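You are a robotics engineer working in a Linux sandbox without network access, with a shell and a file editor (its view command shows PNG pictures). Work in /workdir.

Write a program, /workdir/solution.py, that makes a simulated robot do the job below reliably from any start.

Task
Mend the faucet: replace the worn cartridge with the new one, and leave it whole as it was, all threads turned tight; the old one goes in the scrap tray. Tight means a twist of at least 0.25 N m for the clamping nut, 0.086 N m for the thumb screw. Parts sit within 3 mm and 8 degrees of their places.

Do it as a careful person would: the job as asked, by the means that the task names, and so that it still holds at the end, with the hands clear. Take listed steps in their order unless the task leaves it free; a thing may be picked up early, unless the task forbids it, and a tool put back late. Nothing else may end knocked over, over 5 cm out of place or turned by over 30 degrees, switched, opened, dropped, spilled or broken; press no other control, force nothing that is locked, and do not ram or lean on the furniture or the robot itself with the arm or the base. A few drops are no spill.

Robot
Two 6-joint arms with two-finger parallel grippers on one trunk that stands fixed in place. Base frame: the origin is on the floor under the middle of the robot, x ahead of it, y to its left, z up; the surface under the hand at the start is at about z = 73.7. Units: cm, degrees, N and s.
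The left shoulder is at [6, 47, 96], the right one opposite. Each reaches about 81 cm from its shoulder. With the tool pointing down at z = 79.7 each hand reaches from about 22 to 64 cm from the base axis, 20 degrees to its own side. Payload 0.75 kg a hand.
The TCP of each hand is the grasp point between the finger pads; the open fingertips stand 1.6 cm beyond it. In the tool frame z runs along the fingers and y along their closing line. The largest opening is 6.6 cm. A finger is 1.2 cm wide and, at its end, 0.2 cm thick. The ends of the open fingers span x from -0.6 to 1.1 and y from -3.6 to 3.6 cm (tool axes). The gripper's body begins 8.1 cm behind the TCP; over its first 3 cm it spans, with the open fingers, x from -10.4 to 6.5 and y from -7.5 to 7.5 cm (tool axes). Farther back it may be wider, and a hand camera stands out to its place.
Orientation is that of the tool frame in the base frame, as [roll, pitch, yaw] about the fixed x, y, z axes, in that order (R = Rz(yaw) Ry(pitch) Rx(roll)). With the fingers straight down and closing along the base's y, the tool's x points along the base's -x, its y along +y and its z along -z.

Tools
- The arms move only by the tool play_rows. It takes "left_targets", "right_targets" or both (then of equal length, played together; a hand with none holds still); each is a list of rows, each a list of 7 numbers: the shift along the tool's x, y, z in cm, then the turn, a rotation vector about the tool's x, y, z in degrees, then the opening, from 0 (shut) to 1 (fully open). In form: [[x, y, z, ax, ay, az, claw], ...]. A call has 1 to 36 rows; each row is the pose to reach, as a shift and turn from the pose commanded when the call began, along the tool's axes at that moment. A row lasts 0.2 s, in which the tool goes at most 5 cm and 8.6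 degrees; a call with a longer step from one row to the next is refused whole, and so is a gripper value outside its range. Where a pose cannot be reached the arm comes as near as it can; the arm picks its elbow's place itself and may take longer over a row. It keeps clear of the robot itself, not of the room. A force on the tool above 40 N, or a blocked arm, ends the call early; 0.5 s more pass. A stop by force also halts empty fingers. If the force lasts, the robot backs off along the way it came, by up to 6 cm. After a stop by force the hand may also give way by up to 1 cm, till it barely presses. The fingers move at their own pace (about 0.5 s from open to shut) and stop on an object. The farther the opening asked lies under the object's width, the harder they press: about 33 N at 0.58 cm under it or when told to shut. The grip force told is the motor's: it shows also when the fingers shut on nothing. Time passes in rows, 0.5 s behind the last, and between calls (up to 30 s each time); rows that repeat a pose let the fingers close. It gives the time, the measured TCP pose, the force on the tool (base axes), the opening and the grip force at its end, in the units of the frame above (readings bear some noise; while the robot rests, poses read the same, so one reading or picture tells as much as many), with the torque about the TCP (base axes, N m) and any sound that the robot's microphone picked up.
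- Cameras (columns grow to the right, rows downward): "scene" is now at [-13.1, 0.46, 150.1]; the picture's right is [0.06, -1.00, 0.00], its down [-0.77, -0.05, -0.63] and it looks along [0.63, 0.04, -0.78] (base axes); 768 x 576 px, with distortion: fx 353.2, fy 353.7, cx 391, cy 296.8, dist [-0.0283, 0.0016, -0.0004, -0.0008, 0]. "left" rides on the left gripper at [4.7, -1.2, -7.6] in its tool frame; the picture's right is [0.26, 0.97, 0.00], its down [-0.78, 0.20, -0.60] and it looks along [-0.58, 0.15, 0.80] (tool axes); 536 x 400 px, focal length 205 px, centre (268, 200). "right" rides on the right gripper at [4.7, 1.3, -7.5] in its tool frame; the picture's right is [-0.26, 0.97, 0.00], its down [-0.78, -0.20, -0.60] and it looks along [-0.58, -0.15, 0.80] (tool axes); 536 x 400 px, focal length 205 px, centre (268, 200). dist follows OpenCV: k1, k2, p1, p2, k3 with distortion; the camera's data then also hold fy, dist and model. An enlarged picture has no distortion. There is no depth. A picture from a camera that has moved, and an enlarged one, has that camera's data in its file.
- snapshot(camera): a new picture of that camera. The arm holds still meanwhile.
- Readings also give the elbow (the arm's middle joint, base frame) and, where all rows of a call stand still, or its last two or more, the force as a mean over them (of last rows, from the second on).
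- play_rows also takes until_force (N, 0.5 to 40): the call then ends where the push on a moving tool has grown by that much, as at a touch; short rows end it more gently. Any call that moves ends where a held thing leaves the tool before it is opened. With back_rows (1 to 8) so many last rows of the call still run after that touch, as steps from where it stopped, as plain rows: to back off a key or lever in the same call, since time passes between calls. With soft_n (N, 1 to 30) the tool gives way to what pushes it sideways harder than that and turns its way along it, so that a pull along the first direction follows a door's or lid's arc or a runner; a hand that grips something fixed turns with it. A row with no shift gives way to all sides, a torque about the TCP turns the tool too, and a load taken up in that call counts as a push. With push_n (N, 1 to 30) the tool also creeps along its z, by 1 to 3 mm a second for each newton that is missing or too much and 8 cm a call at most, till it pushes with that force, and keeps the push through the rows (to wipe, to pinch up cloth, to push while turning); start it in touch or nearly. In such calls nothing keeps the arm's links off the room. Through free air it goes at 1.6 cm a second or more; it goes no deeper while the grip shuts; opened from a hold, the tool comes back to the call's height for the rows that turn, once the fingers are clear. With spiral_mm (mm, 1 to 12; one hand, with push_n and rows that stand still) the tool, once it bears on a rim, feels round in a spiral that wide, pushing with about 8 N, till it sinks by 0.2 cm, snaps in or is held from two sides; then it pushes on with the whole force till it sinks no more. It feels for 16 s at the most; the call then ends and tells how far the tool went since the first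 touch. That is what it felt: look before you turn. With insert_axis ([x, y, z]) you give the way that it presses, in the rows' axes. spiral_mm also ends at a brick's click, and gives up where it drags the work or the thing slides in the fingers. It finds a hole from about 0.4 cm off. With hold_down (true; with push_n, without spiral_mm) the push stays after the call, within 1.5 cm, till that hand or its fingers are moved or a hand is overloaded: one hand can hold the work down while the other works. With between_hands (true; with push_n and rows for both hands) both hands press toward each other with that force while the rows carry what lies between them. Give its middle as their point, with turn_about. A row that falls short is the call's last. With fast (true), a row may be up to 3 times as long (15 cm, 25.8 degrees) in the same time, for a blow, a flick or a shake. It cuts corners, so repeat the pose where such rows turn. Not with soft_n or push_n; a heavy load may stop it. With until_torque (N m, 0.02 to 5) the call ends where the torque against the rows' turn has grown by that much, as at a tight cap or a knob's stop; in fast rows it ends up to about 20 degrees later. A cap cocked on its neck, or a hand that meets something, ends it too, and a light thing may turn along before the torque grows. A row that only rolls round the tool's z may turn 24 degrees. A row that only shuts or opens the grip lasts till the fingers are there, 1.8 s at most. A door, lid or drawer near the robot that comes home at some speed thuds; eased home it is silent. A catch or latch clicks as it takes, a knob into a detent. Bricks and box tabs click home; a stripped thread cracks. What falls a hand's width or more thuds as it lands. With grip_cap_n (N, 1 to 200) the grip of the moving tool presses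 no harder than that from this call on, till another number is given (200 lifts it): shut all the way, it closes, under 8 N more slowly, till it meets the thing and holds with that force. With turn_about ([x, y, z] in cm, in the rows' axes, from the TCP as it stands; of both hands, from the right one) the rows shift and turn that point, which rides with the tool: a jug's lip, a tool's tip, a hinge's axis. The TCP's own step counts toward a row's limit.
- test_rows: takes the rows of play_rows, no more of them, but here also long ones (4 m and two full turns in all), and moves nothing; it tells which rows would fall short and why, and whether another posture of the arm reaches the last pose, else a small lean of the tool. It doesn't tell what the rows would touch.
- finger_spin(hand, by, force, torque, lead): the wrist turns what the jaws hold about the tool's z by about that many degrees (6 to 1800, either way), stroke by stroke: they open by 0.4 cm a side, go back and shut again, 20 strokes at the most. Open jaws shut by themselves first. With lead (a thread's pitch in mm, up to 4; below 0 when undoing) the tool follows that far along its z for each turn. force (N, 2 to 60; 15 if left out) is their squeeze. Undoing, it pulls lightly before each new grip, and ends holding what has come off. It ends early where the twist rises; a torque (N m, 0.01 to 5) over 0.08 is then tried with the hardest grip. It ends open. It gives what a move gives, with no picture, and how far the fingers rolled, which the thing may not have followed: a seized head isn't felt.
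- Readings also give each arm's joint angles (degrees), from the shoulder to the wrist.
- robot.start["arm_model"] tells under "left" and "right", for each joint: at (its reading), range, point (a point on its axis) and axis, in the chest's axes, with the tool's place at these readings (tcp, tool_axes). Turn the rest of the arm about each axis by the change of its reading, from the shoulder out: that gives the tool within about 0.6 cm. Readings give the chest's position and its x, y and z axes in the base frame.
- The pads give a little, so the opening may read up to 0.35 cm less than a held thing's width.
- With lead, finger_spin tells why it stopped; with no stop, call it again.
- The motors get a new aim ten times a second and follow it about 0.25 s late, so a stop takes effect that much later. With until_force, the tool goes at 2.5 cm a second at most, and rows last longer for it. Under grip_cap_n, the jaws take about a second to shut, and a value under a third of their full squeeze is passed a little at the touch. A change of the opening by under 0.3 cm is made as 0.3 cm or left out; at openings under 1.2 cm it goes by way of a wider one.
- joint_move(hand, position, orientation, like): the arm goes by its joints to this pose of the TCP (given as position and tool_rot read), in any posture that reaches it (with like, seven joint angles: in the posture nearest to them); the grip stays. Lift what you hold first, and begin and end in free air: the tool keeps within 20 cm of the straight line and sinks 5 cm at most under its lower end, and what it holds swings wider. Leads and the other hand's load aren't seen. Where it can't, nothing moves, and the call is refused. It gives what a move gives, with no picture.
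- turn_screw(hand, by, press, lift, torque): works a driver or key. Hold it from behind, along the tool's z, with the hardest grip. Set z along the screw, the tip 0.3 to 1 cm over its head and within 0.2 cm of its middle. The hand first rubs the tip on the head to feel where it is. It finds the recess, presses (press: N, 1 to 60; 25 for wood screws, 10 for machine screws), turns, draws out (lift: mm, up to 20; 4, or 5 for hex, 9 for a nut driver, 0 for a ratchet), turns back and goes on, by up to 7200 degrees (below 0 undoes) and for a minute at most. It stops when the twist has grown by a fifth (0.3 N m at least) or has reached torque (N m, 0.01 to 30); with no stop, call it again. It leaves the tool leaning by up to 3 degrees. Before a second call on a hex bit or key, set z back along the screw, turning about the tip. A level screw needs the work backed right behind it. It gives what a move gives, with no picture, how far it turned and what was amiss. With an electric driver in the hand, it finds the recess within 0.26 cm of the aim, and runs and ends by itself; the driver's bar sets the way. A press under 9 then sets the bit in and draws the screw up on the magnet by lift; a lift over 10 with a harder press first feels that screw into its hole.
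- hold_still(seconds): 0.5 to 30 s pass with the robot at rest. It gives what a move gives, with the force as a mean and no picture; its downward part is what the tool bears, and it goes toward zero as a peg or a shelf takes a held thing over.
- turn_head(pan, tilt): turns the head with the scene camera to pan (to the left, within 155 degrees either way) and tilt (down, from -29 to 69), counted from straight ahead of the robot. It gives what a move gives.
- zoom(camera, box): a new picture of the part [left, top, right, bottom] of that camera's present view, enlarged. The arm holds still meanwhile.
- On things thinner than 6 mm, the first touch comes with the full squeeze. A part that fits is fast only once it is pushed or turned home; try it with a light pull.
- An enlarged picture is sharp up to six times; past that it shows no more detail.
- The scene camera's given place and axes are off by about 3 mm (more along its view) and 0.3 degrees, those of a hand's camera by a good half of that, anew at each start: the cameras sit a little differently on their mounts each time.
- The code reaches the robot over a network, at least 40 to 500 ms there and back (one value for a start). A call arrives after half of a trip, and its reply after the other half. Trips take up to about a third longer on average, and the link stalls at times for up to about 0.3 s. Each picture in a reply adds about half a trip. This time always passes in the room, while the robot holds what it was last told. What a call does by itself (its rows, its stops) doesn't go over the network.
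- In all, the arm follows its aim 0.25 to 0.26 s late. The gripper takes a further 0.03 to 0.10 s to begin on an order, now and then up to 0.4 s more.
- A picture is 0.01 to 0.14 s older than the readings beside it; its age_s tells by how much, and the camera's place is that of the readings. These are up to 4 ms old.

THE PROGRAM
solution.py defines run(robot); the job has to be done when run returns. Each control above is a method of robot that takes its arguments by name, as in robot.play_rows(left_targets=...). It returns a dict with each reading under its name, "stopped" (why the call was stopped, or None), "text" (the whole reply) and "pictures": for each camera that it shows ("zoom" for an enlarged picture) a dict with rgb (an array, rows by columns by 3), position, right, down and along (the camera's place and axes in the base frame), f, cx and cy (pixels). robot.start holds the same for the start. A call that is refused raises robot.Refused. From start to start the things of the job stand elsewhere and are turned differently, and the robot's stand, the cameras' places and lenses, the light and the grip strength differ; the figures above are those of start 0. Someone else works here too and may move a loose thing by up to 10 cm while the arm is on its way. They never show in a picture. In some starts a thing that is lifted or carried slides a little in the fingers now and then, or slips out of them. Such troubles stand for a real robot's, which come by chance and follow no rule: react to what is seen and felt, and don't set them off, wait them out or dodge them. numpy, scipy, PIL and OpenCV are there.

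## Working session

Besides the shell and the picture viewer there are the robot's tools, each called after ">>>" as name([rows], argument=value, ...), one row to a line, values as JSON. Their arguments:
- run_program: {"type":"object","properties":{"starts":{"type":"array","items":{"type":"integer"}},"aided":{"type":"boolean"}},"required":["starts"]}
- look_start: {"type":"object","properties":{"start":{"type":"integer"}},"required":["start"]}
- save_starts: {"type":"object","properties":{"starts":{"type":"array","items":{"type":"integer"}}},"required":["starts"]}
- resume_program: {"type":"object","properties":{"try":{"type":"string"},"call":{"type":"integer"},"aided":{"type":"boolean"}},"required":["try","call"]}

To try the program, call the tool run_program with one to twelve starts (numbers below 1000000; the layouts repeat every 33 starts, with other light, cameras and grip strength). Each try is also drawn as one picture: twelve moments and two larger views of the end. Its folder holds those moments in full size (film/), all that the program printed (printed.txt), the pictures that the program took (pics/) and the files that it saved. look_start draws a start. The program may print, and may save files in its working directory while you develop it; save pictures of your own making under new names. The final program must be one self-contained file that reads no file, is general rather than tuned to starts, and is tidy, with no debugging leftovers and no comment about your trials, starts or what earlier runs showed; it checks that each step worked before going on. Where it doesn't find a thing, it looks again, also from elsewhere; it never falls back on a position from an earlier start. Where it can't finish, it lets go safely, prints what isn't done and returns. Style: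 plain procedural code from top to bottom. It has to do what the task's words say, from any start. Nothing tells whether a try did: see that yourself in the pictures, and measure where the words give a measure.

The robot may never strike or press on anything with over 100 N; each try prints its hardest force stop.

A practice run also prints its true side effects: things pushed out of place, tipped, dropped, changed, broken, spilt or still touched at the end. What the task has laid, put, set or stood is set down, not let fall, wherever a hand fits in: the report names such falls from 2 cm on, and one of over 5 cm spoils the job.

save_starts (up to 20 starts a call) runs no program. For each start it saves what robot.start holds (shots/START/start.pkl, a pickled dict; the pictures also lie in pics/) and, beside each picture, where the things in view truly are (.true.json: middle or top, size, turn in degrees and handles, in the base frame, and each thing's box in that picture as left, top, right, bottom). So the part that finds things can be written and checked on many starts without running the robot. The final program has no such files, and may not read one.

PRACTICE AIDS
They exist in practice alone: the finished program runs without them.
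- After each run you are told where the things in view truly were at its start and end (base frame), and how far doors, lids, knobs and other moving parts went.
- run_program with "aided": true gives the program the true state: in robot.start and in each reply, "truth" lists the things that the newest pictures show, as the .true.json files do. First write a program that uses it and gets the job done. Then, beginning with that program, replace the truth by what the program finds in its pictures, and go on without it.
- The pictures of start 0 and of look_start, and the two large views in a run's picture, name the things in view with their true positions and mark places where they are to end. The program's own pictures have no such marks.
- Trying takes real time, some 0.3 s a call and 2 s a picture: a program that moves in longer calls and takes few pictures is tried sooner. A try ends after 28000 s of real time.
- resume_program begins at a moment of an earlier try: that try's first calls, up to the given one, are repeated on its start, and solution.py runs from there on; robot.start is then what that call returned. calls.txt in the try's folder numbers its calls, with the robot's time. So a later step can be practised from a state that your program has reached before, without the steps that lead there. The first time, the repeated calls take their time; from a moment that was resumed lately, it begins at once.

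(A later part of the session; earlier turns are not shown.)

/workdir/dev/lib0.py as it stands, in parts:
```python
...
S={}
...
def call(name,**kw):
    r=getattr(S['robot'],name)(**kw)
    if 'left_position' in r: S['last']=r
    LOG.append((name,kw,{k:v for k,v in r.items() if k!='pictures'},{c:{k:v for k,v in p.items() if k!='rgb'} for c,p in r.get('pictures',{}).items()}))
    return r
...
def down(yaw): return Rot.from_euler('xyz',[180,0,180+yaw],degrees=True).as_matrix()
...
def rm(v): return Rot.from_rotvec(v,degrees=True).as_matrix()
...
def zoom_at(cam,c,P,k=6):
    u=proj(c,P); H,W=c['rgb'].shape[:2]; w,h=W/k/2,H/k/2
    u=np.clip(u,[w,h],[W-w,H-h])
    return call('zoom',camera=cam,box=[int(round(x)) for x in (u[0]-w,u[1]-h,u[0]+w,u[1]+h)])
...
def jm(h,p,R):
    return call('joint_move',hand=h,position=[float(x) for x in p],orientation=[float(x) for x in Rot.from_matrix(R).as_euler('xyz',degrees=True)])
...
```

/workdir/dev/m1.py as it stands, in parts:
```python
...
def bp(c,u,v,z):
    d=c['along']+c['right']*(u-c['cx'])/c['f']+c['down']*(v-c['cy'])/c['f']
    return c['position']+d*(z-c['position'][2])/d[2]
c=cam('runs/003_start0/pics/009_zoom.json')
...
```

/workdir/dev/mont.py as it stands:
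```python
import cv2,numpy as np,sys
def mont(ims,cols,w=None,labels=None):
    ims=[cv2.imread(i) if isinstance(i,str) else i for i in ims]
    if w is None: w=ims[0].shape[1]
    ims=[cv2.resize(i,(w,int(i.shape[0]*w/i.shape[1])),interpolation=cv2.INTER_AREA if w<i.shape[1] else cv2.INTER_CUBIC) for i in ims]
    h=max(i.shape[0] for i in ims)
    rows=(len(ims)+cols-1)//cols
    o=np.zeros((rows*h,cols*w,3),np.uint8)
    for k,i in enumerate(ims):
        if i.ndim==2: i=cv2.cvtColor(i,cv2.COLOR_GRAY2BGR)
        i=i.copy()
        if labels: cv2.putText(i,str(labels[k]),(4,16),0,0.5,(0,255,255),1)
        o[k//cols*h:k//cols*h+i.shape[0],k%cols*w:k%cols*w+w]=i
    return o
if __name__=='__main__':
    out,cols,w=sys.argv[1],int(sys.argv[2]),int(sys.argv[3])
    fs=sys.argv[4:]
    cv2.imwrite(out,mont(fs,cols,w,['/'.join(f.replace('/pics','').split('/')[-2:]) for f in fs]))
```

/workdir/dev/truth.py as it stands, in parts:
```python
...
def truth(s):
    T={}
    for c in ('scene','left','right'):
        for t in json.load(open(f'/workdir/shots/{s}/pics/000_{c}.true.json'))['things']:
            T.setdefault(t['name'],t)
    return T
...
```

View /workdir/tmp/a.png

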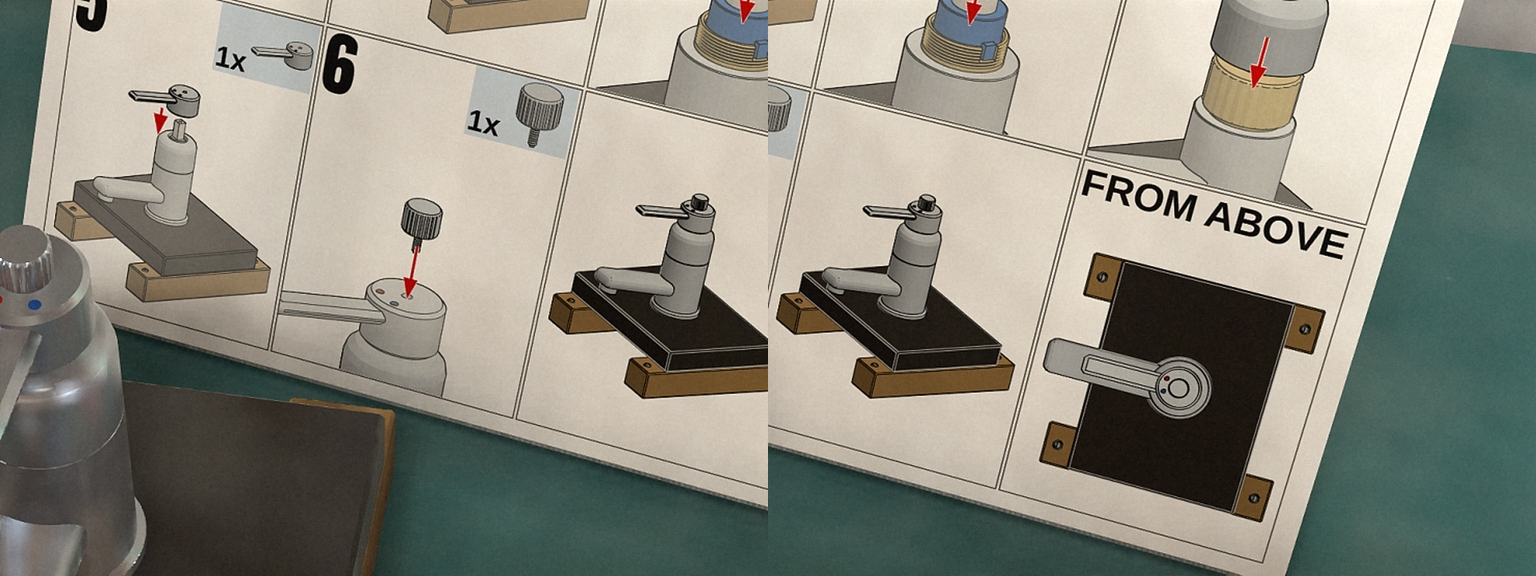

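```bash
cd /workdir && mkdir -p src && cat > src/a_geom.py <<'E'
import cv2
import numpy as np
from scipy import ndimage
from scipy.spatial import ConvexHull
from scipy.spatial.transform import Rotation

UP = np.array([0.0, 0.0, 1.0])


# ---------------------------------------------------------------- geometry (cm, degrees; a pose is a 4 x 4 matrix)

def turn(vector):
    return Rotation.from_rotvec(vector, degrees=True).as_matrix()


def turn_of(matrix):
    return Rotation.from_matrix(matrix[:3, :3]).as_rotvec(degrees=True)


def frame(place=(0, 0, 0), axes=np.eye(3)):
    pose = np.eye(4)
    pose[:3, :3], pose[:3, 3] = axes, place
    return pose


def upright(place, yaw=0.0):
    return frame(place, turn([0, 0, yaw]))


def inverse(pose):
    return frame(-pose[:3, :3].T @ pose[:3, 3], pose[:3, :3].T)


def apply(pose, points):
    return np.asarray(points, float) @ pose[:3, :3].T + pose[:3, 3]


def raised(pose, height):
    return frame(UP * height) @ pose


def yaw_of(pose):
    return float(np.degrees(np.arctan2(pose[1, 0], pose[0, 0])))


def tilt_of(pose):
    return float(np.degrees(np.arccos(np.clip(pose[2, 2], -1, 1))))


def wrap(angle, period=360.0):
    return (angle + period / 2) % period - period / 2


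def length(vector):
    return float(np.linalg.norm(vector))


# ---------------------------------------------------------------- shapes: convex solids with the edges that a camera sees

def segment(a, b, gap):
    a, b = np.asarray(a, float), np.asarray(b, float)
    count = max(1, int(round(length(b - a) / gap)))
    points = a + np.outer((np.arange(count) + 0.5) / count, b - a)
    return np.hstack([points, np.tile((b - a) / length(b - a), (count, 1))])


def circle(radius, z, gap, x=0.0, y=0.0):
    a = np.linspace(0, 2 * np.pi, max(10, int(2 * np.pi * radius / gap)), endpoint=False)
    return np.column_stack([x + radius * np.cos(a), y + radius * np.sin(a), z + 0 * a, -np.sin(a), np.cos(a), 0 * a])


def solid(corners, edges=(), profile=(), gap=0.2):
    corners = np.asarray(corners, float).reshape(-1, 3)
    planes = np.unique(ConvexHull(corners).equations.round(5), axis=0) if len(corners) else None
    return {"corners": corners, "planes": planes, "edges": np.vstack([np.zeros((0, 6)), *edges]), "profile": profile, "gap": gap}


def box(xs, ys, zs, gap=0.2, pose=np.eye(4)):
    corners = apply(pose, [[x, y, z] for x in xs for y in ys for z in zs])
    return solid(corners, [segment(corners[i], corners[i | bit], gap) for i in range(8) for bit in (1, 2, 4) if not i & bit])


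def lathe(profile, creases=None, gap=0.2):
    rims = profile if creases is None else [profile[i] for i in creases]
    corners = np.vstack([circle(r, z, r / 4)[:, :3] for r, z in profile])
    return solid(corners, [circle(r, z, gap) for r, z in rims], profile, gap)


def mark(radius, z, x=0.0, y=0.0, gap=0.2):
    return solid([], [circle(radius, z, gap, x, y)])
E
cat > src/c_fit.py <<'E'


# ---------------------------------------------------------------- fitting shapes to pictures

def camera_pose(picture):
    axes = np.column_stack([picture["right"], picture["down"], picture["along"]])
    return frame(picture["position"], Rotation.from_matrix(axes).as_matrix())


def project(picture, points):
    return points[..., :2] / np.maximum(points[..., 2:], 0.5) * picture["f"] + [picture["cx"], picture["cy"]]


def tones(picture, blur):
    """The picture on a log scale, where contrast doesn't depend on the light."""
    if ("tones", blur) not in picture:
        picture["tones", blur] = np.log(cv2.GaussianBlur(np.asarray(picture["rgb"], np.float32), (0, 0), blur) + 25)
    return picture["tones", blur]


def sample(image, pixels):
    flat = np.asarray(pixels, np.float32).reshape(-1, 2)
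    padded = np.resize(flat, (len(flat) // 1000 + 1, 1000, 2))
    values = cv2.remap(image, padded, None, cv2.INTER_LINEAR, borderMode=cv2.BORDER_REPLICATE)
    return values.reshape(-1, *image.shape[2:])[:len(flat)].reshape(*pixels.shape[:-1], *image.shape[2:])


def hidden(points, bodies):
    """Which of these points lie behind or in the bodies, given as (shape, pose); all in the camera's frame."""
    result = np.zeros(len(points), bool)
    for shape, pose in bodies:
        back = inverse(pose)
        eye, rays = back[:3, 3], points @ back[:3, :3].T
        for piece in shape:
            if piece["planes"] is not None:
                normals = piece["planes"][:, :3]
                rate = rays @ normals.T + 1e-12
                crossing = -(normals @ eye + piece["planes"][:, 3] + 0.02) / rate
                enters = np.where(rate < 0, crossing, 0).max(axis=1)
                leaves = np.where(rate > 0, crossing, 1).min(axis=1)
                result |= np.maximum(enters, 0) < np.minimum(leaves, 1)
    return result


def outline(picture, shape, pose, covers=()):
    """The visible points on a shape's edges and silhouettes, each with its tangent, in the shape's frame."""
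    eye = inverse(pose)[:3, 3]
    edges = []
    for piece in shape:
        edges.append(piece["edges"])
        for (r0, z0), (r1, z1) in zip(piece["profile"], piece["profile"][1:]):
            cosine = ((z1 - z0) * r0 + (r0 - r1) * (z0 - eye[2])) / ((z1 - z0) * np.hypot(*eye[:2]) + 1e-9)
            if abs(cosine) < 1:
                for a in np.arctan2(eye[1], eye[0]) + np.arccos(cosine) * np.array([-1, 1]):
                    c, s = np.cos(a), np.sin(a)
                    edges.append(segment([r0 * c, r0 * s, z0], [r1 * c, r1 * s, z1], piece["gap"]))
    edges = np.vstack(edges)
    points = apply(pose, edges[:, :3])
    pixels = project(picture, points)
    inside = (points[:, 2] > 1) & (pixels > 3).all(axis=1) & (pixels < np.array(picture["rgb"].shape[1::-1]) - 4).all(axis=1)
    return edges[inside & ~hidden(points, [(shape, pose), *covers])]


def edge_pixels(picture, edges, pose):
    pixels = project(picture, apply(pose, edges[:, :3]))
    along = project(picture, apply(pose, edges[:, :3] + 0.01 * edges[:, 3:])) - pixels
    along /= np.linalg.norm(along, axis=1, keepdims=True) + 1e-12
    return pixels - 0.5, along[:, ::-1] * [1, -1]


def edge_candidates(picture, pixels, normals, reach):
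    """Where along each normal the picture has an edge (pixels), and how clear it is (0 to 1)."""
    steps = np.arange(-reach - 2, reach + 3)
    lines = pixels[:, None] + normals[:, None] * steps[None, :, None]
    aside = (normals[:, ::-1] * [1, -1])[:, None]
    colours = np.exp(np.mean([sample(tones(picture, 0.8), lines + k * aside) for k in (-3, -1.5, 0, 1.5, 3)], axis=0))
    slope = np.linalg.norm(colours[:, 2:] - colours[:, :-2], axis=2)
    before, here, after = slope[:, :-2], slope[:, 1:-1], slope[:, 2:]
    peak = (here > before) & (here >= after)
    offsets = steps[2:-2] + np.where(peak, 0.5 * (before - after) / np.minimum(before - 2 * here + after, -1e-6), 0)
    contrast = (here / colours[:, 2:-2].mean(axis=2)) ** 2
    return offsets, np.where(peak, contrast / (contrast + 0.12 ** 2), 0)


def fit(picture, shape, pose, slack, covers=(), reach=8.0, pivot=(0, 0, 0), prior=None):
    """Refine a shape's pose in the camera's frame by its edges.

    slack tells how far the pose may lie from the prior: shifts along and turns about the shape's axes at the pivot.
    Gives the pose and the share of the visible edges that the picture bears out.
    """
    prior = pose if prior is None else prior
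    centre = frame(pivot)
    stiffness = 1 / np.r_[slack[:3], np.radians(slack[3:])] ** 2
    support = 0.0
    for width in np.geomspace(max(reach / 2, 1.0), 1.0, 5):
        edges = outline(picture, shape, pose, covers)
        if len(edges) < 12:
            return pose, 0.0
        anchors, normals = edge_pixels(picture, edges, pose)
        offsets, clarity = edge_candidates(picture, anchors, normals, int(2.5 * width + 1))
        rows = np.arange(len(edges))
        for _ in range(4):
            points = apply(pose, edges[:, :3])
            gaps = offsets - ((project(picture, points) - 0.5 - anchors) * normals).sum(axis=1)[:, None]
            likely = clarity * np.exp(-0.5 * (gaps / width) ** 2)
            best = likely.argmax(axis=1)
            gap, support = gaps[rows, best], float(likely[rows, best].mean())
            weight = likely[rows, best] / (2 * width) ** 2
            pull = np.column_stack([normals, -(normals * points[:, :2]).sum(axis=1) / points[:, 2]]) * picture["f"] / points[:, 2:]
            pull = pull @ pose[:3, :3]
            jacobian = np.hstack([pull, np.cross(edges[:, :3] - pivot, pull)])
            away = inverse(prior @ centre) @ pose @ centre
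            away = np.r_[away[:3, 3], np.radians(turn_of(away))]
            step = np.linalg.solve(jacobian.T * weight @ jacobian + np.diag(stiffness), jacobian.T @ (weight * gap) - stiffness * away)
            pose = pose @ centre @ frame(step[:3], turn(np.degrees(step[3:]))) @ inverse(centre)
    return pose, support


def edge_map(picture, blur):
    """How clear an edge each pixel has, for each of eight directions of its normal."""
    if ("edges", blur) not in picture:
        image = tones(picture, blur)
        dx, dy = (cv2.Sobel(image, cv2.CV_32F, i, 1 - i) * blur / 4 for i in (1, 0))
        xx, xy, yy = (dx * dx).sum(axis=2), (dx * dy).sum(axis=2), (dy * dy).sum(axis=2)
        layers = []
        for a in np.arange(8) * np.pi / 8:
            power = np.maximum((xx - yy) * np.float32(np.cos(2 * a)) + xy * np.float32(2 * np.sin(2 * a)), 0)
            layers.append(np.pad((power / (xx + yy + 0.1 ** 2))[1:-1, 1:-1] ** 2, 1))
        picture["edges", blur] = np.array(layers)
    return picture["edges", blur]


def slide(picture, shape, poses, span, covers=(), blur=2.0):
    """Slide each pose's outline up to span pixels over the picture; gives (score, pose at its best place), best first."""
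    layers = edge_map(picture, blur)
    shifts = np.arange(-int(span / blur), int(span / blur) + 1) * int(blur)
    found = []
    for pose in poses:
        edges = outline(picture, shape, pose, covers)
        if len(edges) < 12:
            continue
        pixels, normals = edge_pixels(picture, edges[::1 + len(edges) // 250], pose)
        layer = np.round(np.arctan2(normals[:, 1], normals[:, 0]) * 8 / np.pi).astype(int) % 8
        columns = np.clip(np.round(pixels[:, :1]).astype(int) + shifts, 0, layers.shape[2] - 1)
        rows = np.clip(np.round(pixels[:, 1:]).astype(int) + shifts, 0, layers.shape[1] - 1)
        scores = layers[layer[:, None, None], rows[:, :, None], columns[:, None, :]].mean(axis=0)
        row, column = np.unravel_index(scores.argmax(), scores.shape)
        middle = pixels.mean(axis=0) - [picture["cx"], picture["cy"]]
        a, b = np.r_[middle, picture["f"]], np.r_[middle + shifts[[column, row]], picture["f"]]
        axis = np.cross(a, b)
        swing = turn(axis / (length(axis) + 1e-9) * np.degrees(np.arctan2(length(axis), a @ b)))
        found.append((float(scores.max()), frame(axes=swing) @ pose))
    return sorted(found, key=lambda item: -item[0])
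E
cat > dev/dl.py <<'E'
import glob,pickle,json,os,sys,cv2,numpy as np
sys.path.insert(0,'/workdir/dev')
from mont import mont
np.set_printoptions(precision=2,suppress=True,linewidth=200)
def load(run):
    """name -> picture with readings"""
    run=run if run.startswith('/') else '/workdir/runs/'+run
    L=pickle.load(open(run+'/log.pkl','rb')); out=[];last=None;truth={}
    for i,(name,kw,r,pics) in enumerate(L):
        if 'left_position' in r: last=r
        for t in r.get('truth',[]) or []: truth[t['name']]=t
        for c,p in pics.items(): out.append(dict(p,cam=kw.get('camera'),read=last,truth=dict(truth),call=i+1))
    files=[f for f in sorted(glob.glob(run+'/pics/*.png'),key=lambda f:int(os.path.basename(f).split('_')[0]))][-len(out):]
    res={}
    for f,p in zip(files,out):
        p['file']=f; res[int(os.path.basename(f).split('_')[0])]=p
    return res
def rgb(p):
    if 'rgb' not in p: p['rgb']=cv2.imread(p['file'])[:,:,::-1].copy()
    return p
E
cat > dev/models.py <<'E'
D=dict(sx=7.5,sy=10,sz=6.0,rz=3.5,rx=10,ry0=6,ry1=10,scx=8.8,scr=0.4,fr=2.95,fz=6.35,br=2.5,bz=13.4,
 cr=1.8,cri=1.55,cz=14.7,sw=0.45,sn=0.28,slz=13.8,floor=12.6,hr=0.35,hd=0.7,
 kr=1.5,kh=3.3,nr=0.95,nh=4.5,st=0.5,kt=6.6,kho=0.2,lw=0.4,ln=0.22,l0=1.3,l1=2.1,lr=1.8,
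 nutr=2.18,nuth=2.5,nutc=0.12,nuti=1.05,
 dr=2.5,dh=3.5,dc=1.0,di=1.2,
 hubr=1.9,hubh=2.4,hubc=0.15,dotx=-1.1,doty=0.6,dotr=0.2,hubi=0.25,hy=0.8,hx=8.5,hz0=1.85,hz1=3.1,ht=0.5,
 tr=0.88,th=1.3,tc=0.1,tl=1.2,
 spy=1.6,spx=11,spz0=10.2,spz1=11.2)
def build(D):
    g=type('o',(),D); M={}
    M['stand']=[box((-g.sx,g.sx),(-g.sy,g.sy),(g.rz,g.sz),.4),box((-g.rx,g.rx),(g.ry0,g.ry1),(0,g.rz),.4),box((-g.rx,g.rx),(-g.ry1,-g.ry0),(0,g.rz),.4),
      lathe([(g.fr,g.sz),(g.fr,g.fz)],[0],.3),lathe([(g.br,g.fz),(g.br,g.bz)],[1],.3),
      solid([[x,y,z+dz] for x,z in((-2,g.spz0),(-g.spx,g.spz1)) for y in(-g.spy,g.spy) for dz in(0,-1.6)],[segment([-3,y,g.spz0-.5],[-10,y,g.spz1-.6],.4) for y in(-g.spy,g.spy)])]
    M['collar']=[lathe([(g.cr,g.bz),(g.cr,g.cz)]),mark(g.cri,g.cz)]
    M['cart']=[lathe([(g.kr,0),(g.kr,g.kh)]),lathe([(g.nr,g.kh),(g.nr,g.nh)]),box((-g.st,g.st),(-g.st,g.st),(g.nh,g.kt),.12),mark(g.kho,g.kt),
      box((-g.lw,g.lw),(-g.lr,-1.3),(g.l0,g.l1),.12),box((-g.ln,g.ln),(1.3,g.lr),(g.l0,g.l1),.12)]
    M['nut']=[lathe([(g.nutr,0),(g.nutr,g.nuth-g.nutc),(g.nutr-g.nutc,g.nuth)],[0,2]),mark(g.nuti,g.nuth)]
    M['dome']=[lathe([(g.dr,0)]+[(g.dr-g.dc+g.dc*np.cos(a),g.dh-g.dc+g.dc*np.sin(a)) for a in np.linspace(0,np.pi/2,16)],[0]),mark(g.di,g.dh)]
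    a=np.degrees(np.arctan2(g.hz1-g.hz0,g.hx-1.7)); l=np.hypot(g.hz1-g.hz0,g.hx-1.7)
    M['lever']=[lathe([(g.hubr,0),(g.hubr,g.hubh-g.hubc),(g.hubr-g.hubc,g.hubh)]),mark(g.dotr,g.hubh,g.dotx,g.doty),mark(g.dotr,g.hubh,g.dotx,-g.doty),mark(g.hubi,g.hubh),
      box((-l,0.3),(-g.hy,g.hy),(-g.ht,0),.3,frame([-1.7,0,g.hz0],turn([0,a,0])))]
    M['screw']=[lathe([(g.tr,0),(g.tr,g.th-g.tc),(g.tr-g.tc,g.th)],[0,2],.12),lathe([(.2,-g.tl),(.2,0)],[0])]
    return M
def lifted(shape,z):
    out=[]
    for p in shape:
        q=dict(p); q['corners']=p['corners']+[0,0,z]; q['edges']=p['edges']+[0,0,z,0,0,0]; q['profile']=[(r,h+z) for r,h in p['profile']]
        if p['planes'] is not None: q['planes']=p['planes']-np.outer(p['planes'][:,2]*z,[0,0,0,1])
        out.append(q)
    return out
def fingers(w):
    return [solid([[x,s*(w/2+y),z] for x,y,z in [(-.65,-.03,1.65),(.68,-.03,1.65),(-.65,.3,1.65),(.68,.3,1.65),(2.1,-.03,-4.3),(-2.1,-.03,-4.3),(2.1,3,-4.3),(-2.1,3,-4.3)]]) for s in(-1,1)]+\
           [solid([[x,s*(w/2+y),z] for x in(-3,3) for y in (.6,3.2) for z in(-4.3,-8)]) for s in(-1,1)]
def draw(p,items,scale=2,gain=1.3):
    im=cv2.resize(cv2.convertScaleAbs(p['rgb'][:,:,::-1],alpha=gain),None,fx=scale,fy=scale,interpolation=cv2.INTER_CUBIC)
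    for shape,pose,covers,col in items:
        e=outline(p,shape,pose,covers)
        for u in project(p,apply(pose,e[:,:3])): cv2.circle(im,tuple(int(round(x*16)) for x in (u*scale-.5)),16,col,-1,cv2.LINE_AA,4)
    return im
def drawhull(im,p,shape,pose,scale=2):
    for s in shape:
        if len(s['corners']): cv2.polylines(im,[cv2.convexHull((project(p,apply(pose,s['corners']))*scale).astype(np.int32))],True,(255,255,0),1)
def readpose(r,h): return frame(r[h+'_position'],Rotation.from_euler('xyz',r[h+'_tool_rot'],degrees=True).as_matrix())
E
cat > dev/v1.py <<'E'
from dl import *
for f in('src/a_geom.py','src/c_fit.py','dev/models.py'): exec(open(f).read())
import time
M=build(D); F=upright([38.8,14.0,73.7],-6.3)
ims=[]
for run,n,parts in [('007_start0',15,dict(dome=13.4,lever=17.15,screw=19.6)),('011_start0',207,dict(collar=0)),('010_start0',116,dict(nut=13.65,cart=12.6)),('007_start0',51,dict(dome=13.4,lever=17.15,screw=19.6))]:
    p=rgb(load(run)[n]); C=camera_pose(p)
    shape=M['stand']+sum([lifted(M[k],z) for k,z in parts.items()],[])
    cov=[(fingers(p['read']['left_grip_width']),inverse(C)@readpose(p['read'],'left'))]
    P0=inverse(C)@F; t=time.time()
    s,P=slide(p,shape,[P0@upright([0,0,0],a) for a in(-4,-2,0,2,4)],24,cov)[0]
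    P,sup=fit(p,shape,P,[1,1,1,5,5,5],cov,6,(0,0,15))
    Ct=F@inverse(P); Tt=Ct@inverse(C)@readpose(p['read'],'left'); Tr=readpose(p['read'],'left')
    print(run,n,s,sup,Tt[:3,3]-Tr[:3,3],turn_of(Tt@inverse(Tr)),time.time()-t)
    im=draw(p,[(shape,P,cov,(0,255,0))]); drawhull(im,p,*cov[0]); ims.append(im[:560,150:950])
cv2.imwrite('tmp/a.png',mont(ims,2))
E
python3 dev/v1.py
```

```text
007_start0 15 0.4636984169483185 0.5894111886583566 [ 0.13  0.08 -0.31] [ 0.86 -0.26  1.79] 0.1402590274810791
011_start0 207 0.5244007706642151 0.6205843257729744 [ 0.23  0.07 -0.1 ] [ 0.92 -0.12  1.84] 0.051299095153808594
010_start0 116 0.46546944975852966 0.5841374501806279 [ 0.13  0.1  -0.14] [ 0.88 -0.19  1.53] 0.07297396659851074
007_start0 51 0.45635995268821716 0.5950529279773549 [ 0.15  0.08 -0.31] [ 0.81 -0.25  1.76] 0.10655832290649414
```

View /workdir/tmp/a.png

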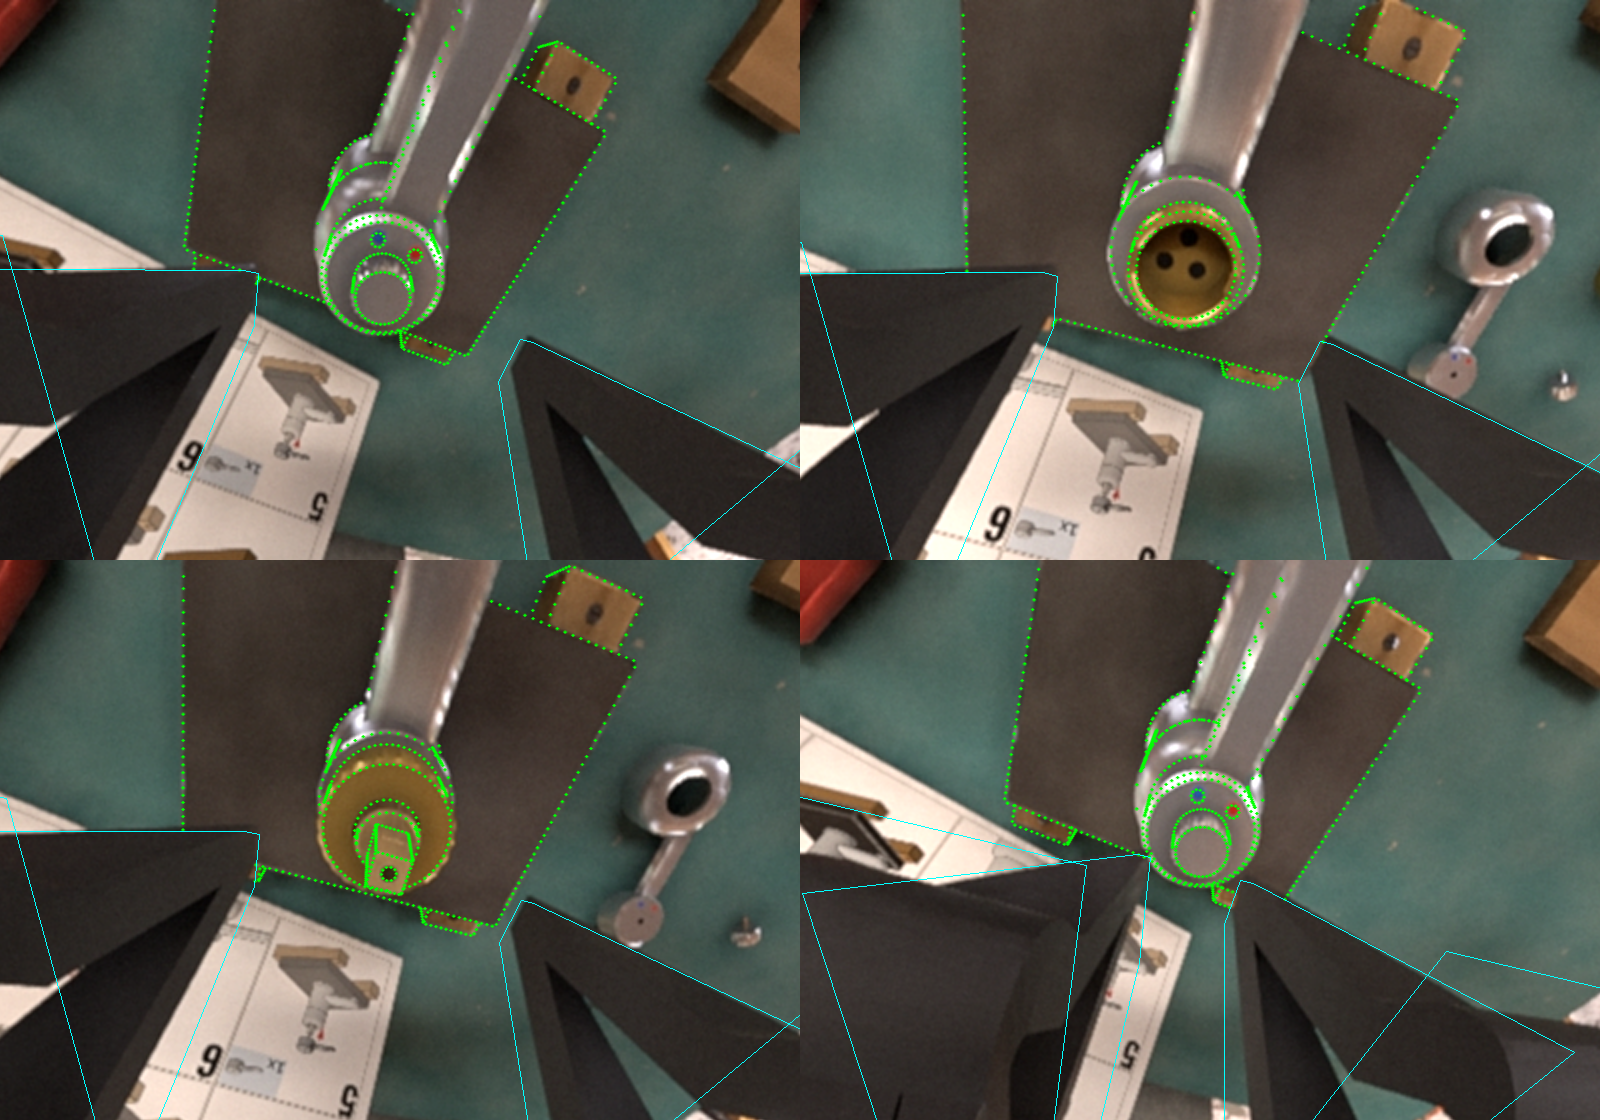

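```bash
cd /workdir && cat > dev/e6.py <<'E'
def main(robot):
    f=np.array([38.8,14.0,73.7])
    sc=call('snapshot',camera='scene')['pictures']['scene']
    p,R=pose('left'); step('left',[0,0,104-p[2]])
    def look(h,P,k):
        c=call('snapshot',camera=h)['pictures'][h]; zoom_at(h,c,P,k)
    for yaw,z,dx in ((-6,27,-1),(-90,25,0),(70,25,0)):
        jm('left',f+[dx,0,z],down(yaw)); look('left',f+[0,0,14],2.5)
    jm('left',f+[-8,8,30],down(-45))
    jm('left',f+[-4,7,19],rm([0,0,-60])@rm([0,-35,0])@down(0)); look('left',f+[0,0,14],1.8)
    jm('left',f+[-8,12,30],down(-45))
    jm('left',[30,50,110],down(0))
    jm('right',f+[-5,-16,27],rm([0,0,65])@rm([0,-35,0])@down(0))
    jm('right',f+[-3,-8,19],rm([0,0,70])@rm([0,-35,0])@down(0)); look('right',f+[0,0,14],1.8)
    jm('right',f+[-5,-16,27],rm([0,0,65])@rm([0,-35,0])@down(0))
    jm('right',[30,-40,112],down(0))
    zoom_at('scene',sc,f+[0,0,10],5)
    step('left'); print(S['last']['text'][-100:])
E
cat dev/lib0.py dev/e6.py > solution.py; sed -n '74,78p;153,156p;170,173p' runs/011_start0/calls.txt
```

```text
74 109.3 s play_rows
75 110.1 s play_rows
76 110.3 s zoom
77 110.5 s zoom
78 112.6 s play_rows
153 229.9 s play_rows
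154 230.7 s play_rows
155 230.8 s snapshot
156 231.1 s zoom
170 251.2 s play_rows
171 252.0 s play_rows
172 252.2 s snapshot
173 252.3 s zoom
```

>>> resume_program(try="011_start0", call=1, aided=true)

```text
start 0: the program ran to its end; ended at 27 s after 25 calls; force stops 0; side effects: none; picture: runs/013_start0/film.png
truly, at the start (base frame, cm): new cartridge middle [24.6, 6.8, 77.0], turned -55.0 degrees; faucet lever middle [35.5, 14.4, 92.4], turned -96.0 degrees; dome shroud middle [38.8, 14.0, 88.8], turned -96.0 degrees; thumb screw middle [38.8, 14.0, 93.4], turned -96.0 degrees; scrap top [33.6, -10.4, 74.1], turned 138.0 degrees; scrap tray middle [33.6, -10.4, 75.1], turned 138.0 degrees; leaflet middle [58.4, -4.1, 86.9], turned -107.0 degrees; drilled block middle [26.0, 35.5, 74.8], turned -96.0 degrees
truly, at the end (base frame, cm): new cartridge middle [24.6, 6.8, 77.0], turned -55.0 degrees; faucet lever middle [35.5, 14.4, 92.4], turned -96.0 degrees; dome shroud middle [38.8, 14.0, 88.8], turned -96.0 degrees; thumb screw middle [38.8, 14.0, 93.4], turned -96.0 degrees; scrap top [33.6, -10.4, 74.1], turned 138.0 degrees; drilled block middle [26.0, 35.5, 74.8], turned -96.0 degrees; dehumidifier switch middle [39.9, -47.4, 72.9], turned to -0.0 degrees (shut 0.0, open 50.0)
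truly, parts that move: dehumidifier switch turns from 0 (shut) to 50 (open) degrees: -0 at the start, -0 to -0 on the way, -0 at the end
0, 96.0]
chest axes: [[1.0, 0.0, 0.0], [0.0, 1.0, 0.0], [0.0, 0.0, 1.0]]
head pan, tilt: [3.5, 50.9]
```

>>> resume_program(try="011_start0", call=75, aided=true)

```text
start 0: the program ran to its end; ended at 135 s after 25 calls; force stops 0; side effects: none; picture: runs/014_start0/film.png
truly, at the start (base frame, cm): new cartridge middle [24.6, 6.8, 77.0], turned -55.0 degrees; faucet lever middle [35.5, 14.4, 92.4], turned -96.0 degrees; dome shroud middle [38.8, 14.0, 88.8], turned -96.0 degrees; thumb screw middle [38.8, 14.0, 93.4], turned -96.0 degrees; scrap top [33.6, -10.4, 74.1], turned 138.0 degrees; scrap tray middle [33.6, -10.4, 75.1], turned 138.0 degrees; leaflet middle [58.4, -4.1, 86.9], turned -107.0 degrees; drilled block middle [26.0, 35.5, 74.8], turned -96.0 degrees
truly, at the end (base frame, cm): new cartridge middle [24.6, 6.8, 77.0], turned -55.0 degrees; faucet lever middle [44.3, 35.5, 75.2], turned -96.0 degrees; clamping nut middle [38.8, 14.0, 88.6], turned -96.0 degrees; dome shroud middle [38.8, 14.0, 88.8], turned -96.0 degrees; thumb screw middle [46.7, 46.0, 74.5], turned -50.0 degrees; worn cartridge middle [38.8, 14.0, 89.6], turned -96.0 degrees; scrap top [33.6, -10.4, 74.1], turned 138.0 degrees; drilled block middle [26.0, 35.5, 74.8], turned -96.0 degrees; dehumidifier switch middle [39.9, -47.4, 72.9], turned to -0.0 degrees (shut 0.0, open 50.0)
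truly, parts that move: dehumidifier switch turns from 0 (shut) to 50 (open) degrees: -0 at the start, -0 to -0 on the way, -0 at the end
0, 96.0]
chest axes: [[1.0, 0.0, 0.0], [0.0, 1.0, 0.0], [0.0, 0.0, 1.0]]
head pan, tilt: [3.5, 50.9]
```

>>> resume_program(try="011_start0", call=97, aided=true)

```text
start 0: the program ran to its end; ended at 159 s after 25 calls; force stops 0; side effects: none; picture: runs/015_start0/film.png
truly, at the start (base frame, cm): new cartridge middle [24.6, 6.8, 77.0], turned -55.0 degrees; faucet lever middle [35.5, 14.4, 92.4], turned -96.0 degrees; dome shroud middle [38.8, 14.0, 88.8], turned -96.0 degrees; thumb screw middle [38.8, 14.0, 93.4], turned -96.0 degrees; scrap top [33.6, -10.4, 74.1], turned 138.0 degrees; scrap tray middle [33.6, -10.4, 75.1], turned 138.0 degrees; leaflet middle [58.4, -4.1, 86.9], turned -107.0 degrees; drilled block middle [26.0, 35.5, 74.8], turned -96.0 degrees
truly, at the end (base frame, cm): new cartridge middle [24.6, 6.8, 77.0], turned -55.0 degrees; faucet lever middle [43.8, 35.6, 74.6], turned -96.0 degrees; clamping nut middle [38.8, 14.0, 88.6], turned -96.0 degrees; dome shroud middle [37.8, 32.6, 75.8], turned -93.0 degrees; thumb screw middle [46.7, 46.0, 74.5], turned -50.0 degrees; worn cartridge middle [38.8, 14.0, 89.6], turned -96.0 degrees; scrap top [33.6, -10.4, 74.1], turned 138.0 degrees; drilled block middle [26.0, 35.5, 74.8], turned -96.0 degrees; dehumidifier switch middle [39.9, -47.4, 72.9], turned to -0.0 degrees (shut 0.0, open 50.0)
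truly, parts that move: dehumidifier switch turns from 0 (shut) to 50 (open) degrees: -0 at the start, -0 to -0 on the way, -0 at the end
0, 96.0]
chest axes: [[1.0, 0.0, 0.0], [0.0, 1.0, 0.0], [0.0, 0.0, 1.0]]
head pan, tilt: [3.5, 50.9]
```

>>> resume_program(try="011_start0", call=154, aided=true)

```text
start 0: the program ran to its end; ended at 256 s after 25 calls; force stops 0; side effects: none; picture: runs/016_start0/film.png
truly, at the start (base frame, cm): new cartridge middle [24.6, 6.8, 77.0], turned -55.0 degrees; faucet lever middle [35.5, 14.4, 92.4], turned -96.0 degrees; dome shroud middle [38.8, 14.0, 88.8], turned -96.0 degrees; thumb screw middle [38.8, 14.0, 93.4], turned -96.0 degrees; scrap top [33.6, -10.4, 74.1], turned 138.0 degrees; scrap tray middle [33.6, -10.4, 75.1], turned 138.0 degrees; leaflet middle [58.4, -4.1, 86.9], turned -107.0 degrees; drilled block middle [26.0, 35.5, 74.8], turned -96.0 degrees
truly, at the end (base frame, cm): new cartridge middle [24.6, 6.8, 77.0], turned -55.0 degrees; faucet lever middle [43.8, 35.6, 74.6], turned -96.0 degrees; clamping nut middle [38.1, 44.9, 74.9], turned -6.0 degrees; dome shroud middle [37.8, 32.6, 75.8], turned -93.0 degrees; thumb screw middle [46.7, 46.0, 74.5], turned -50.0 degrees; worn cartridge middle [38.8, 14.0, 89.6], turned -96.0 degrees; scrap top [33.6, -10.4, 74.1], turned 138.0 degrees; drilled block middle [26.0, 35.5, 74.8], turned -96.0 degrees; dehumidifier switch middle [39.9, -47.4, 72.9], turned to -0.0 degrees (shut 0.0, open 50.0)
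truly, parts that move: dehumidifier switch turns from 0 (shut) to 50 (open) degrees: -0 at the start, -0 to -0 on the way, -0 at the end
0, 96.0]
chest axes: [[1.0, 0.0, 0.0], [0.0, 1.0, 0.0], [0.0, 0.0, 1.0]]
head pan, tilt: [3.5, 50.9]
```

>>> resume_program(try="011_start0", call=171, aided=true)

```text
start 0: the program ran to its end; ended at 277 s after 25 calls; force stops 0; side effects: none; picture: runs/017_start0/film.png
truly, at the start (base frame, cm): new cartridge middle [24.6, 6.8, 77.0], turned -55.0 degrees; faucet lever middle [35.5, 14.4, 92.4], turned -96.0 degrees; dome shroud middle [38.8, 14.0, 88.8], turned -96.0 degrees; thumb screw middle [38.8, 14.0, 93.4], turned -96.0 degrees; scrap top [33.6, -10.4, 74.1], turned 138.0 degrees; scrap tray middle [33.6, -10.4, 75.1], turned 138.0 degrees; leaflet middle [58.4, -4.1, 86.9], turned -107.0 degrees; drilled block middle [26.0, 35.5, 74.8], turned -96.0 degrees
truly, at the end (base frame, cm): new cartridge middle [24.6, 6.8, 77.0], turned -55.0 degrees; faucet lever middle [43.8, 35.6, 74.6], turned -96.0 degrees; clamping nut middle [38.1, 44.9, 74.9], turned -6.0 degrees; dome shroud middle [37.8, 32.6, 75.8], turned -93.0 degrees; thumb screw middle [46.7, 46.0, 74.5], turned -50.0 degrees; worn cartridge middle [32.1, 51.7, 77.0], turned -95.0 degrees; scrap top [33.6, -10.4, 74.1], turned 138.0 degrees; drilled block middle [26.0, 35.5, 74.8], turned -96.0 degrees; dehumidifier switch middle [39.9, -47.4, 72.9], turned to -0.0 degrees (shut 0.0, open 50.0)
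truly, parts that move: dehumidifier switch turns from 0 (shut) to 50 (open) degrees: -0 at the start, -0 to -0 on the way, -0 at the end
0, 96.0]
chest axes: [[1.0, 0.0, 0.0], [0.0, 1.0, 0.0], [0.0, 0.0, 1.0]]
head pan, tilt: [3.5, 50.9]
```

```bash
cd /workdir && cat > dev/ba.py <<'E'
from dl import *
for f in('src/a_geom.py','src/c_fit.py','dev/models.py'): exec(open(f).read())
D.update(zd=13.4,zl=17.15,zk=12.6,zn=13.65)
if os.path.exists('tmp/D.json') and len(sys.argv)<2: D.update(json.load(open('tmp/D.json')))
D={k:v+1.37e-3 for k,v in D.items()}
exec(os.environ.get('SET',''))
F=upright([38.8,14.0,73.7],-6.3)
def shape_of(D,st,M=None):
    M=M or build(D); S=M['stand']
    if st==0: return S+lifted(M['dome'],D['zd'])+lifted(M['lever'],D['zl'])+lifted(M['screw'],D['zl']+D['hubh'])
    if st==1: return S+lifted(M['dome'],D['zd'])+lifted(M['cart'],D['zk'])
    if st==2: return S+lifted(M['nut'],D['zn'])+lifted(M['cart'],D['zk'])
    if st==3: return S+M['collar']+lifted(M['cart'],D['zk'])
    if st==4: return S+M['collar']
views=[]
for st,run in enumerate(['013','014','015','016','017']):
    P=list(load(run+'_start0').values())[1:]
    for i in range(0,11,2):
        pics=[rgb(p) for p in P[i:i+2]]; p=pics[0]; C=camera_pose(p); h=p['cam']
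        cov=[(fingers(p['read'][h+'_grip_width']),inverse(C)@readpose(p['read'],h))] if h!='scene' else []
        shape=shape_of(D,st); P0=inverse(C)@F
        s,Q=slide(p,shape,[P0@upright([0,0,0],a) for a in(-4,-2,0,2,4)],24,cov)[0]
        Q,sup=fit(p,shape,Q,[1,1,1,5,5,5],cov,6,(0,0,15))
        Q,sup2=fit(pics[-1],shape,Q,[.1,.1,.1,.5,.5,.5],cov,4,(0,0,15))
        views.append(dict(st=st,pics=pics,cov=cov,P=Q,h=h))
def alledges(shape,pose):
    global hidden
    hh=hidden; hidden=lambda p,b:np.zeros(len(p),bool)
    e=outline(dict(f=1,cx=500,cy=500,rgb=np.zeros((1000,1000,0))),shape,pose); hidden=hh; return e
keys=[k for k in D if k not in('sx','sy','sz','zk','zd')]
for it,width in enumerate([3,2,2,1.5,1.2,1]):
    nk=len(keys); n=nk+6*len(views); H=np.zeros((n,n)); g=np.zeros(n)
    H[:nk,:nk]+=np.eye(nk)/.3**2; H[nk:,nk:]+=np.eye(n-nk)
    Ms=[(dict(D,**{k:D[k]+1e-5}),)for k in keys]; Ms=[(d[0],build(d[0])) for d in Ms]
    SH={st:[shape_of(d,st,m) for d,m in Ms] for st in range(5)}
    for vi,v in enumerate(views):
        shape=shape_of(D,v['st']); Q=v['P']; E=alledges(shape,Q); dE=[]
        for s in SH[v['st']]:
            e=alledges(s,Q); dE.append((e-E)[:,:3]/1e-5 if e.shape==E.shape else 0*E[:,:3])
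        dE=np.array(dE); pts=apply(Q,E[:,:3]); vis=~hidden(pts,[(shape,Q),*v['cov']]); v['sup']=[]
        for p in v['pics']:
            px=project(p,pts); m=vis&(px>4).all(1)&(px<np.array(p['rgb'].shape[1::-1])-5).all(1)
            a,nr=edge_pixels(p,E[m],Q); off,cl=edge_candidates(p,a,nr,int(2.5*width+1))
            lk=cl*np.exp(-.5*(off/width)**2); b=lk.argmax(1); r=np.arange(m.sum()); gap=off[r,b]; w=lk[r,b]; v['sup'].append(w.mean())
            q=pts[m]; pull=np.column_stack([nr,-(nr*q[:,:2]).sum(1)/q[:,2]])*p['f']/q[:,2:]@Q[:3,:3]
            J=np.hstack([np.einsum('knj,nj->nk',dE[:,m],pull),pull,np.cross(E[m,:3],pull)])
            ix=np.r_[np.arange(nk),nk+6*vi+np.arange(6)]
            H[np.ix_(ix,ix)]+=J.T*w@J; g[ix]+=J.T@(w*gap)
    x=np.linalg.solve(H,g); sd=np.sqrt(np.diag(np.linalg.inv(H)))
    for k,d in zip(keys,x): D[k]+=d
    for vi,v in enumerate(views): s=x[nk+6*vi:nk+6*vi+6]; v['P']=v['P']@frame(s[:3],turn(np.degrees(s[3:])))
print(' '.join(f'{k}={D[k]:.3f}' +('?' if s>.02 else '') for k,s in zip(keys,sd)))
json.dump(D,open('tmp/D.json','w'))
ims=[]
for v in views:
    p=v['pics'][0]; C=camera_pose(p); Ct=F@inverse(v['P'])
    Tr=readpose(p['read'],v['h']) if v['h']!='scene' else F; Tt=Ct@inverse(C)@Tr
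    if v['st'] in(0,2,4):print(v['st'],v['h'],np.array(v['sup']),Tt[:3,3]-Tr[:3,3],turn_of(Tt@inverse(Tr)))
    ims.append(draw(v['pics'][-1],[(shape_of(D,v['st']),v['P'],v['cov'],(0,255,0))],2))
pickle.dump(ims,open('tmp/ims.pkl','wb'))
cv2.imwrite('tmp/a.png',mont([ims[i][:,200:850] for i in(4,10,16,22,28,19)],3))
E
time python3 dev/ba.py new
```

```text
rz=3.456 rx=9.907 ry0=6.017 ry1=10.003 scx=8.801? scr=0.401? fr=2.825 fz=6.351? br=2.566 bz=13.246 cr=1.822 cri=1.541 cz=14.455 sw=0.451? sn=0.281? slz=13.801? floor=12.601? hr=0.351? hd=0.701? kr=1.508 kh=3.035 nr=1.003 nh=4.217 st=0.492 kt=6.477 kho=0.211 lw=0.422 ln=0.267 l0=1.091 l1=1.858 lr=1.818 nutr=2.229 nuth=2.519 nutc=0.127 nuti=1.105 dr=2.563 dh=3.485 dc=0.970 di=1.231 hubr=1.958 hubh=2.386 hubc=0.213 dotx=-1.204 doty=0.604 dotr=0.181 hubi=0.251? hy=0.815 hx=8.457? hz0=1.836 hz1=3.079 ht=0.555 tr=0.876 th=1.305 tc=0.073 tl=1.201? spy=1.563 spx=11.001? spz0=10.194 spz1=10.703 zl=17.168 zn=13.552
0 left [0.63 0.64] [ 0.09  0.08 -0.25] [ 0.92 -0.45  1.69]
0 left [0.5  0.38] [-0.08  0.22 -0.22] [ 0.55 -0.54  1.61]
0 left [0.61 0.64] [ 0.09  0.14 -0.26] [ 1.11 -0.57  1.63]
0 left [0.58 0.55] [-0.09  0.13 -0.36] [-0.22  0.88  0.63]
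0 right [0.59 0.58] [-0.6   0.72 -0.65] [-0.72 -2.66 -1.22]
0 scene [0.65] [-0.16  0.37 -0.21] [ 0.05 -0.1  -0.28]
2 left [0.59 0.65] [ 0.13  0.09 -0.23] [ 0.96 -0.39  1.63]
2 left [0.6  0.64] [ 0.06  0.04 -0.26] [ 0.98 -0.19  1.82]
2 left [0.62 0.62] [ 0.11  0.15 -0.25] [ 1.04 -0.58  1.71]
2 left [0.53 0.49] [-0.33  0.21 -0.16] [0.33 0.91 1.54]
2 right [0.65 0.65] [-0.56  0.68 -0.69] [-0.62 -2.64 -1.04]
2 scene [0.67] [-0.2   0.37 -0.17] [ 0.12 -0.06 -0.21]
4 left [0.67 0.71] [ 0.15  0.1  -0.25] [ 0.95 -0.28  1.65]
4 left [0.66 0.68] [ 0.03 -0.01 -0.26] [ 1.12 -0.24  1.81]
4 left [0.63 0.66] [ 0.09  0.17 -0.25] [ 0.99 -0.64  1.76]
4 left [0.62 0.57] [-0.04  0.02 -0.28] [0.15 1.16 0.71]
4 right [0.6  0.62] [-0.55  0.76 -0.63] [-0.9  -2.55 -1.18]
4 scene [0.64] [-0.19  0.37 -0.17] [ 0.09 -0.1  -0.23]
real	0m21.759s
user	0m34.198s
sys	0m1.571s
```

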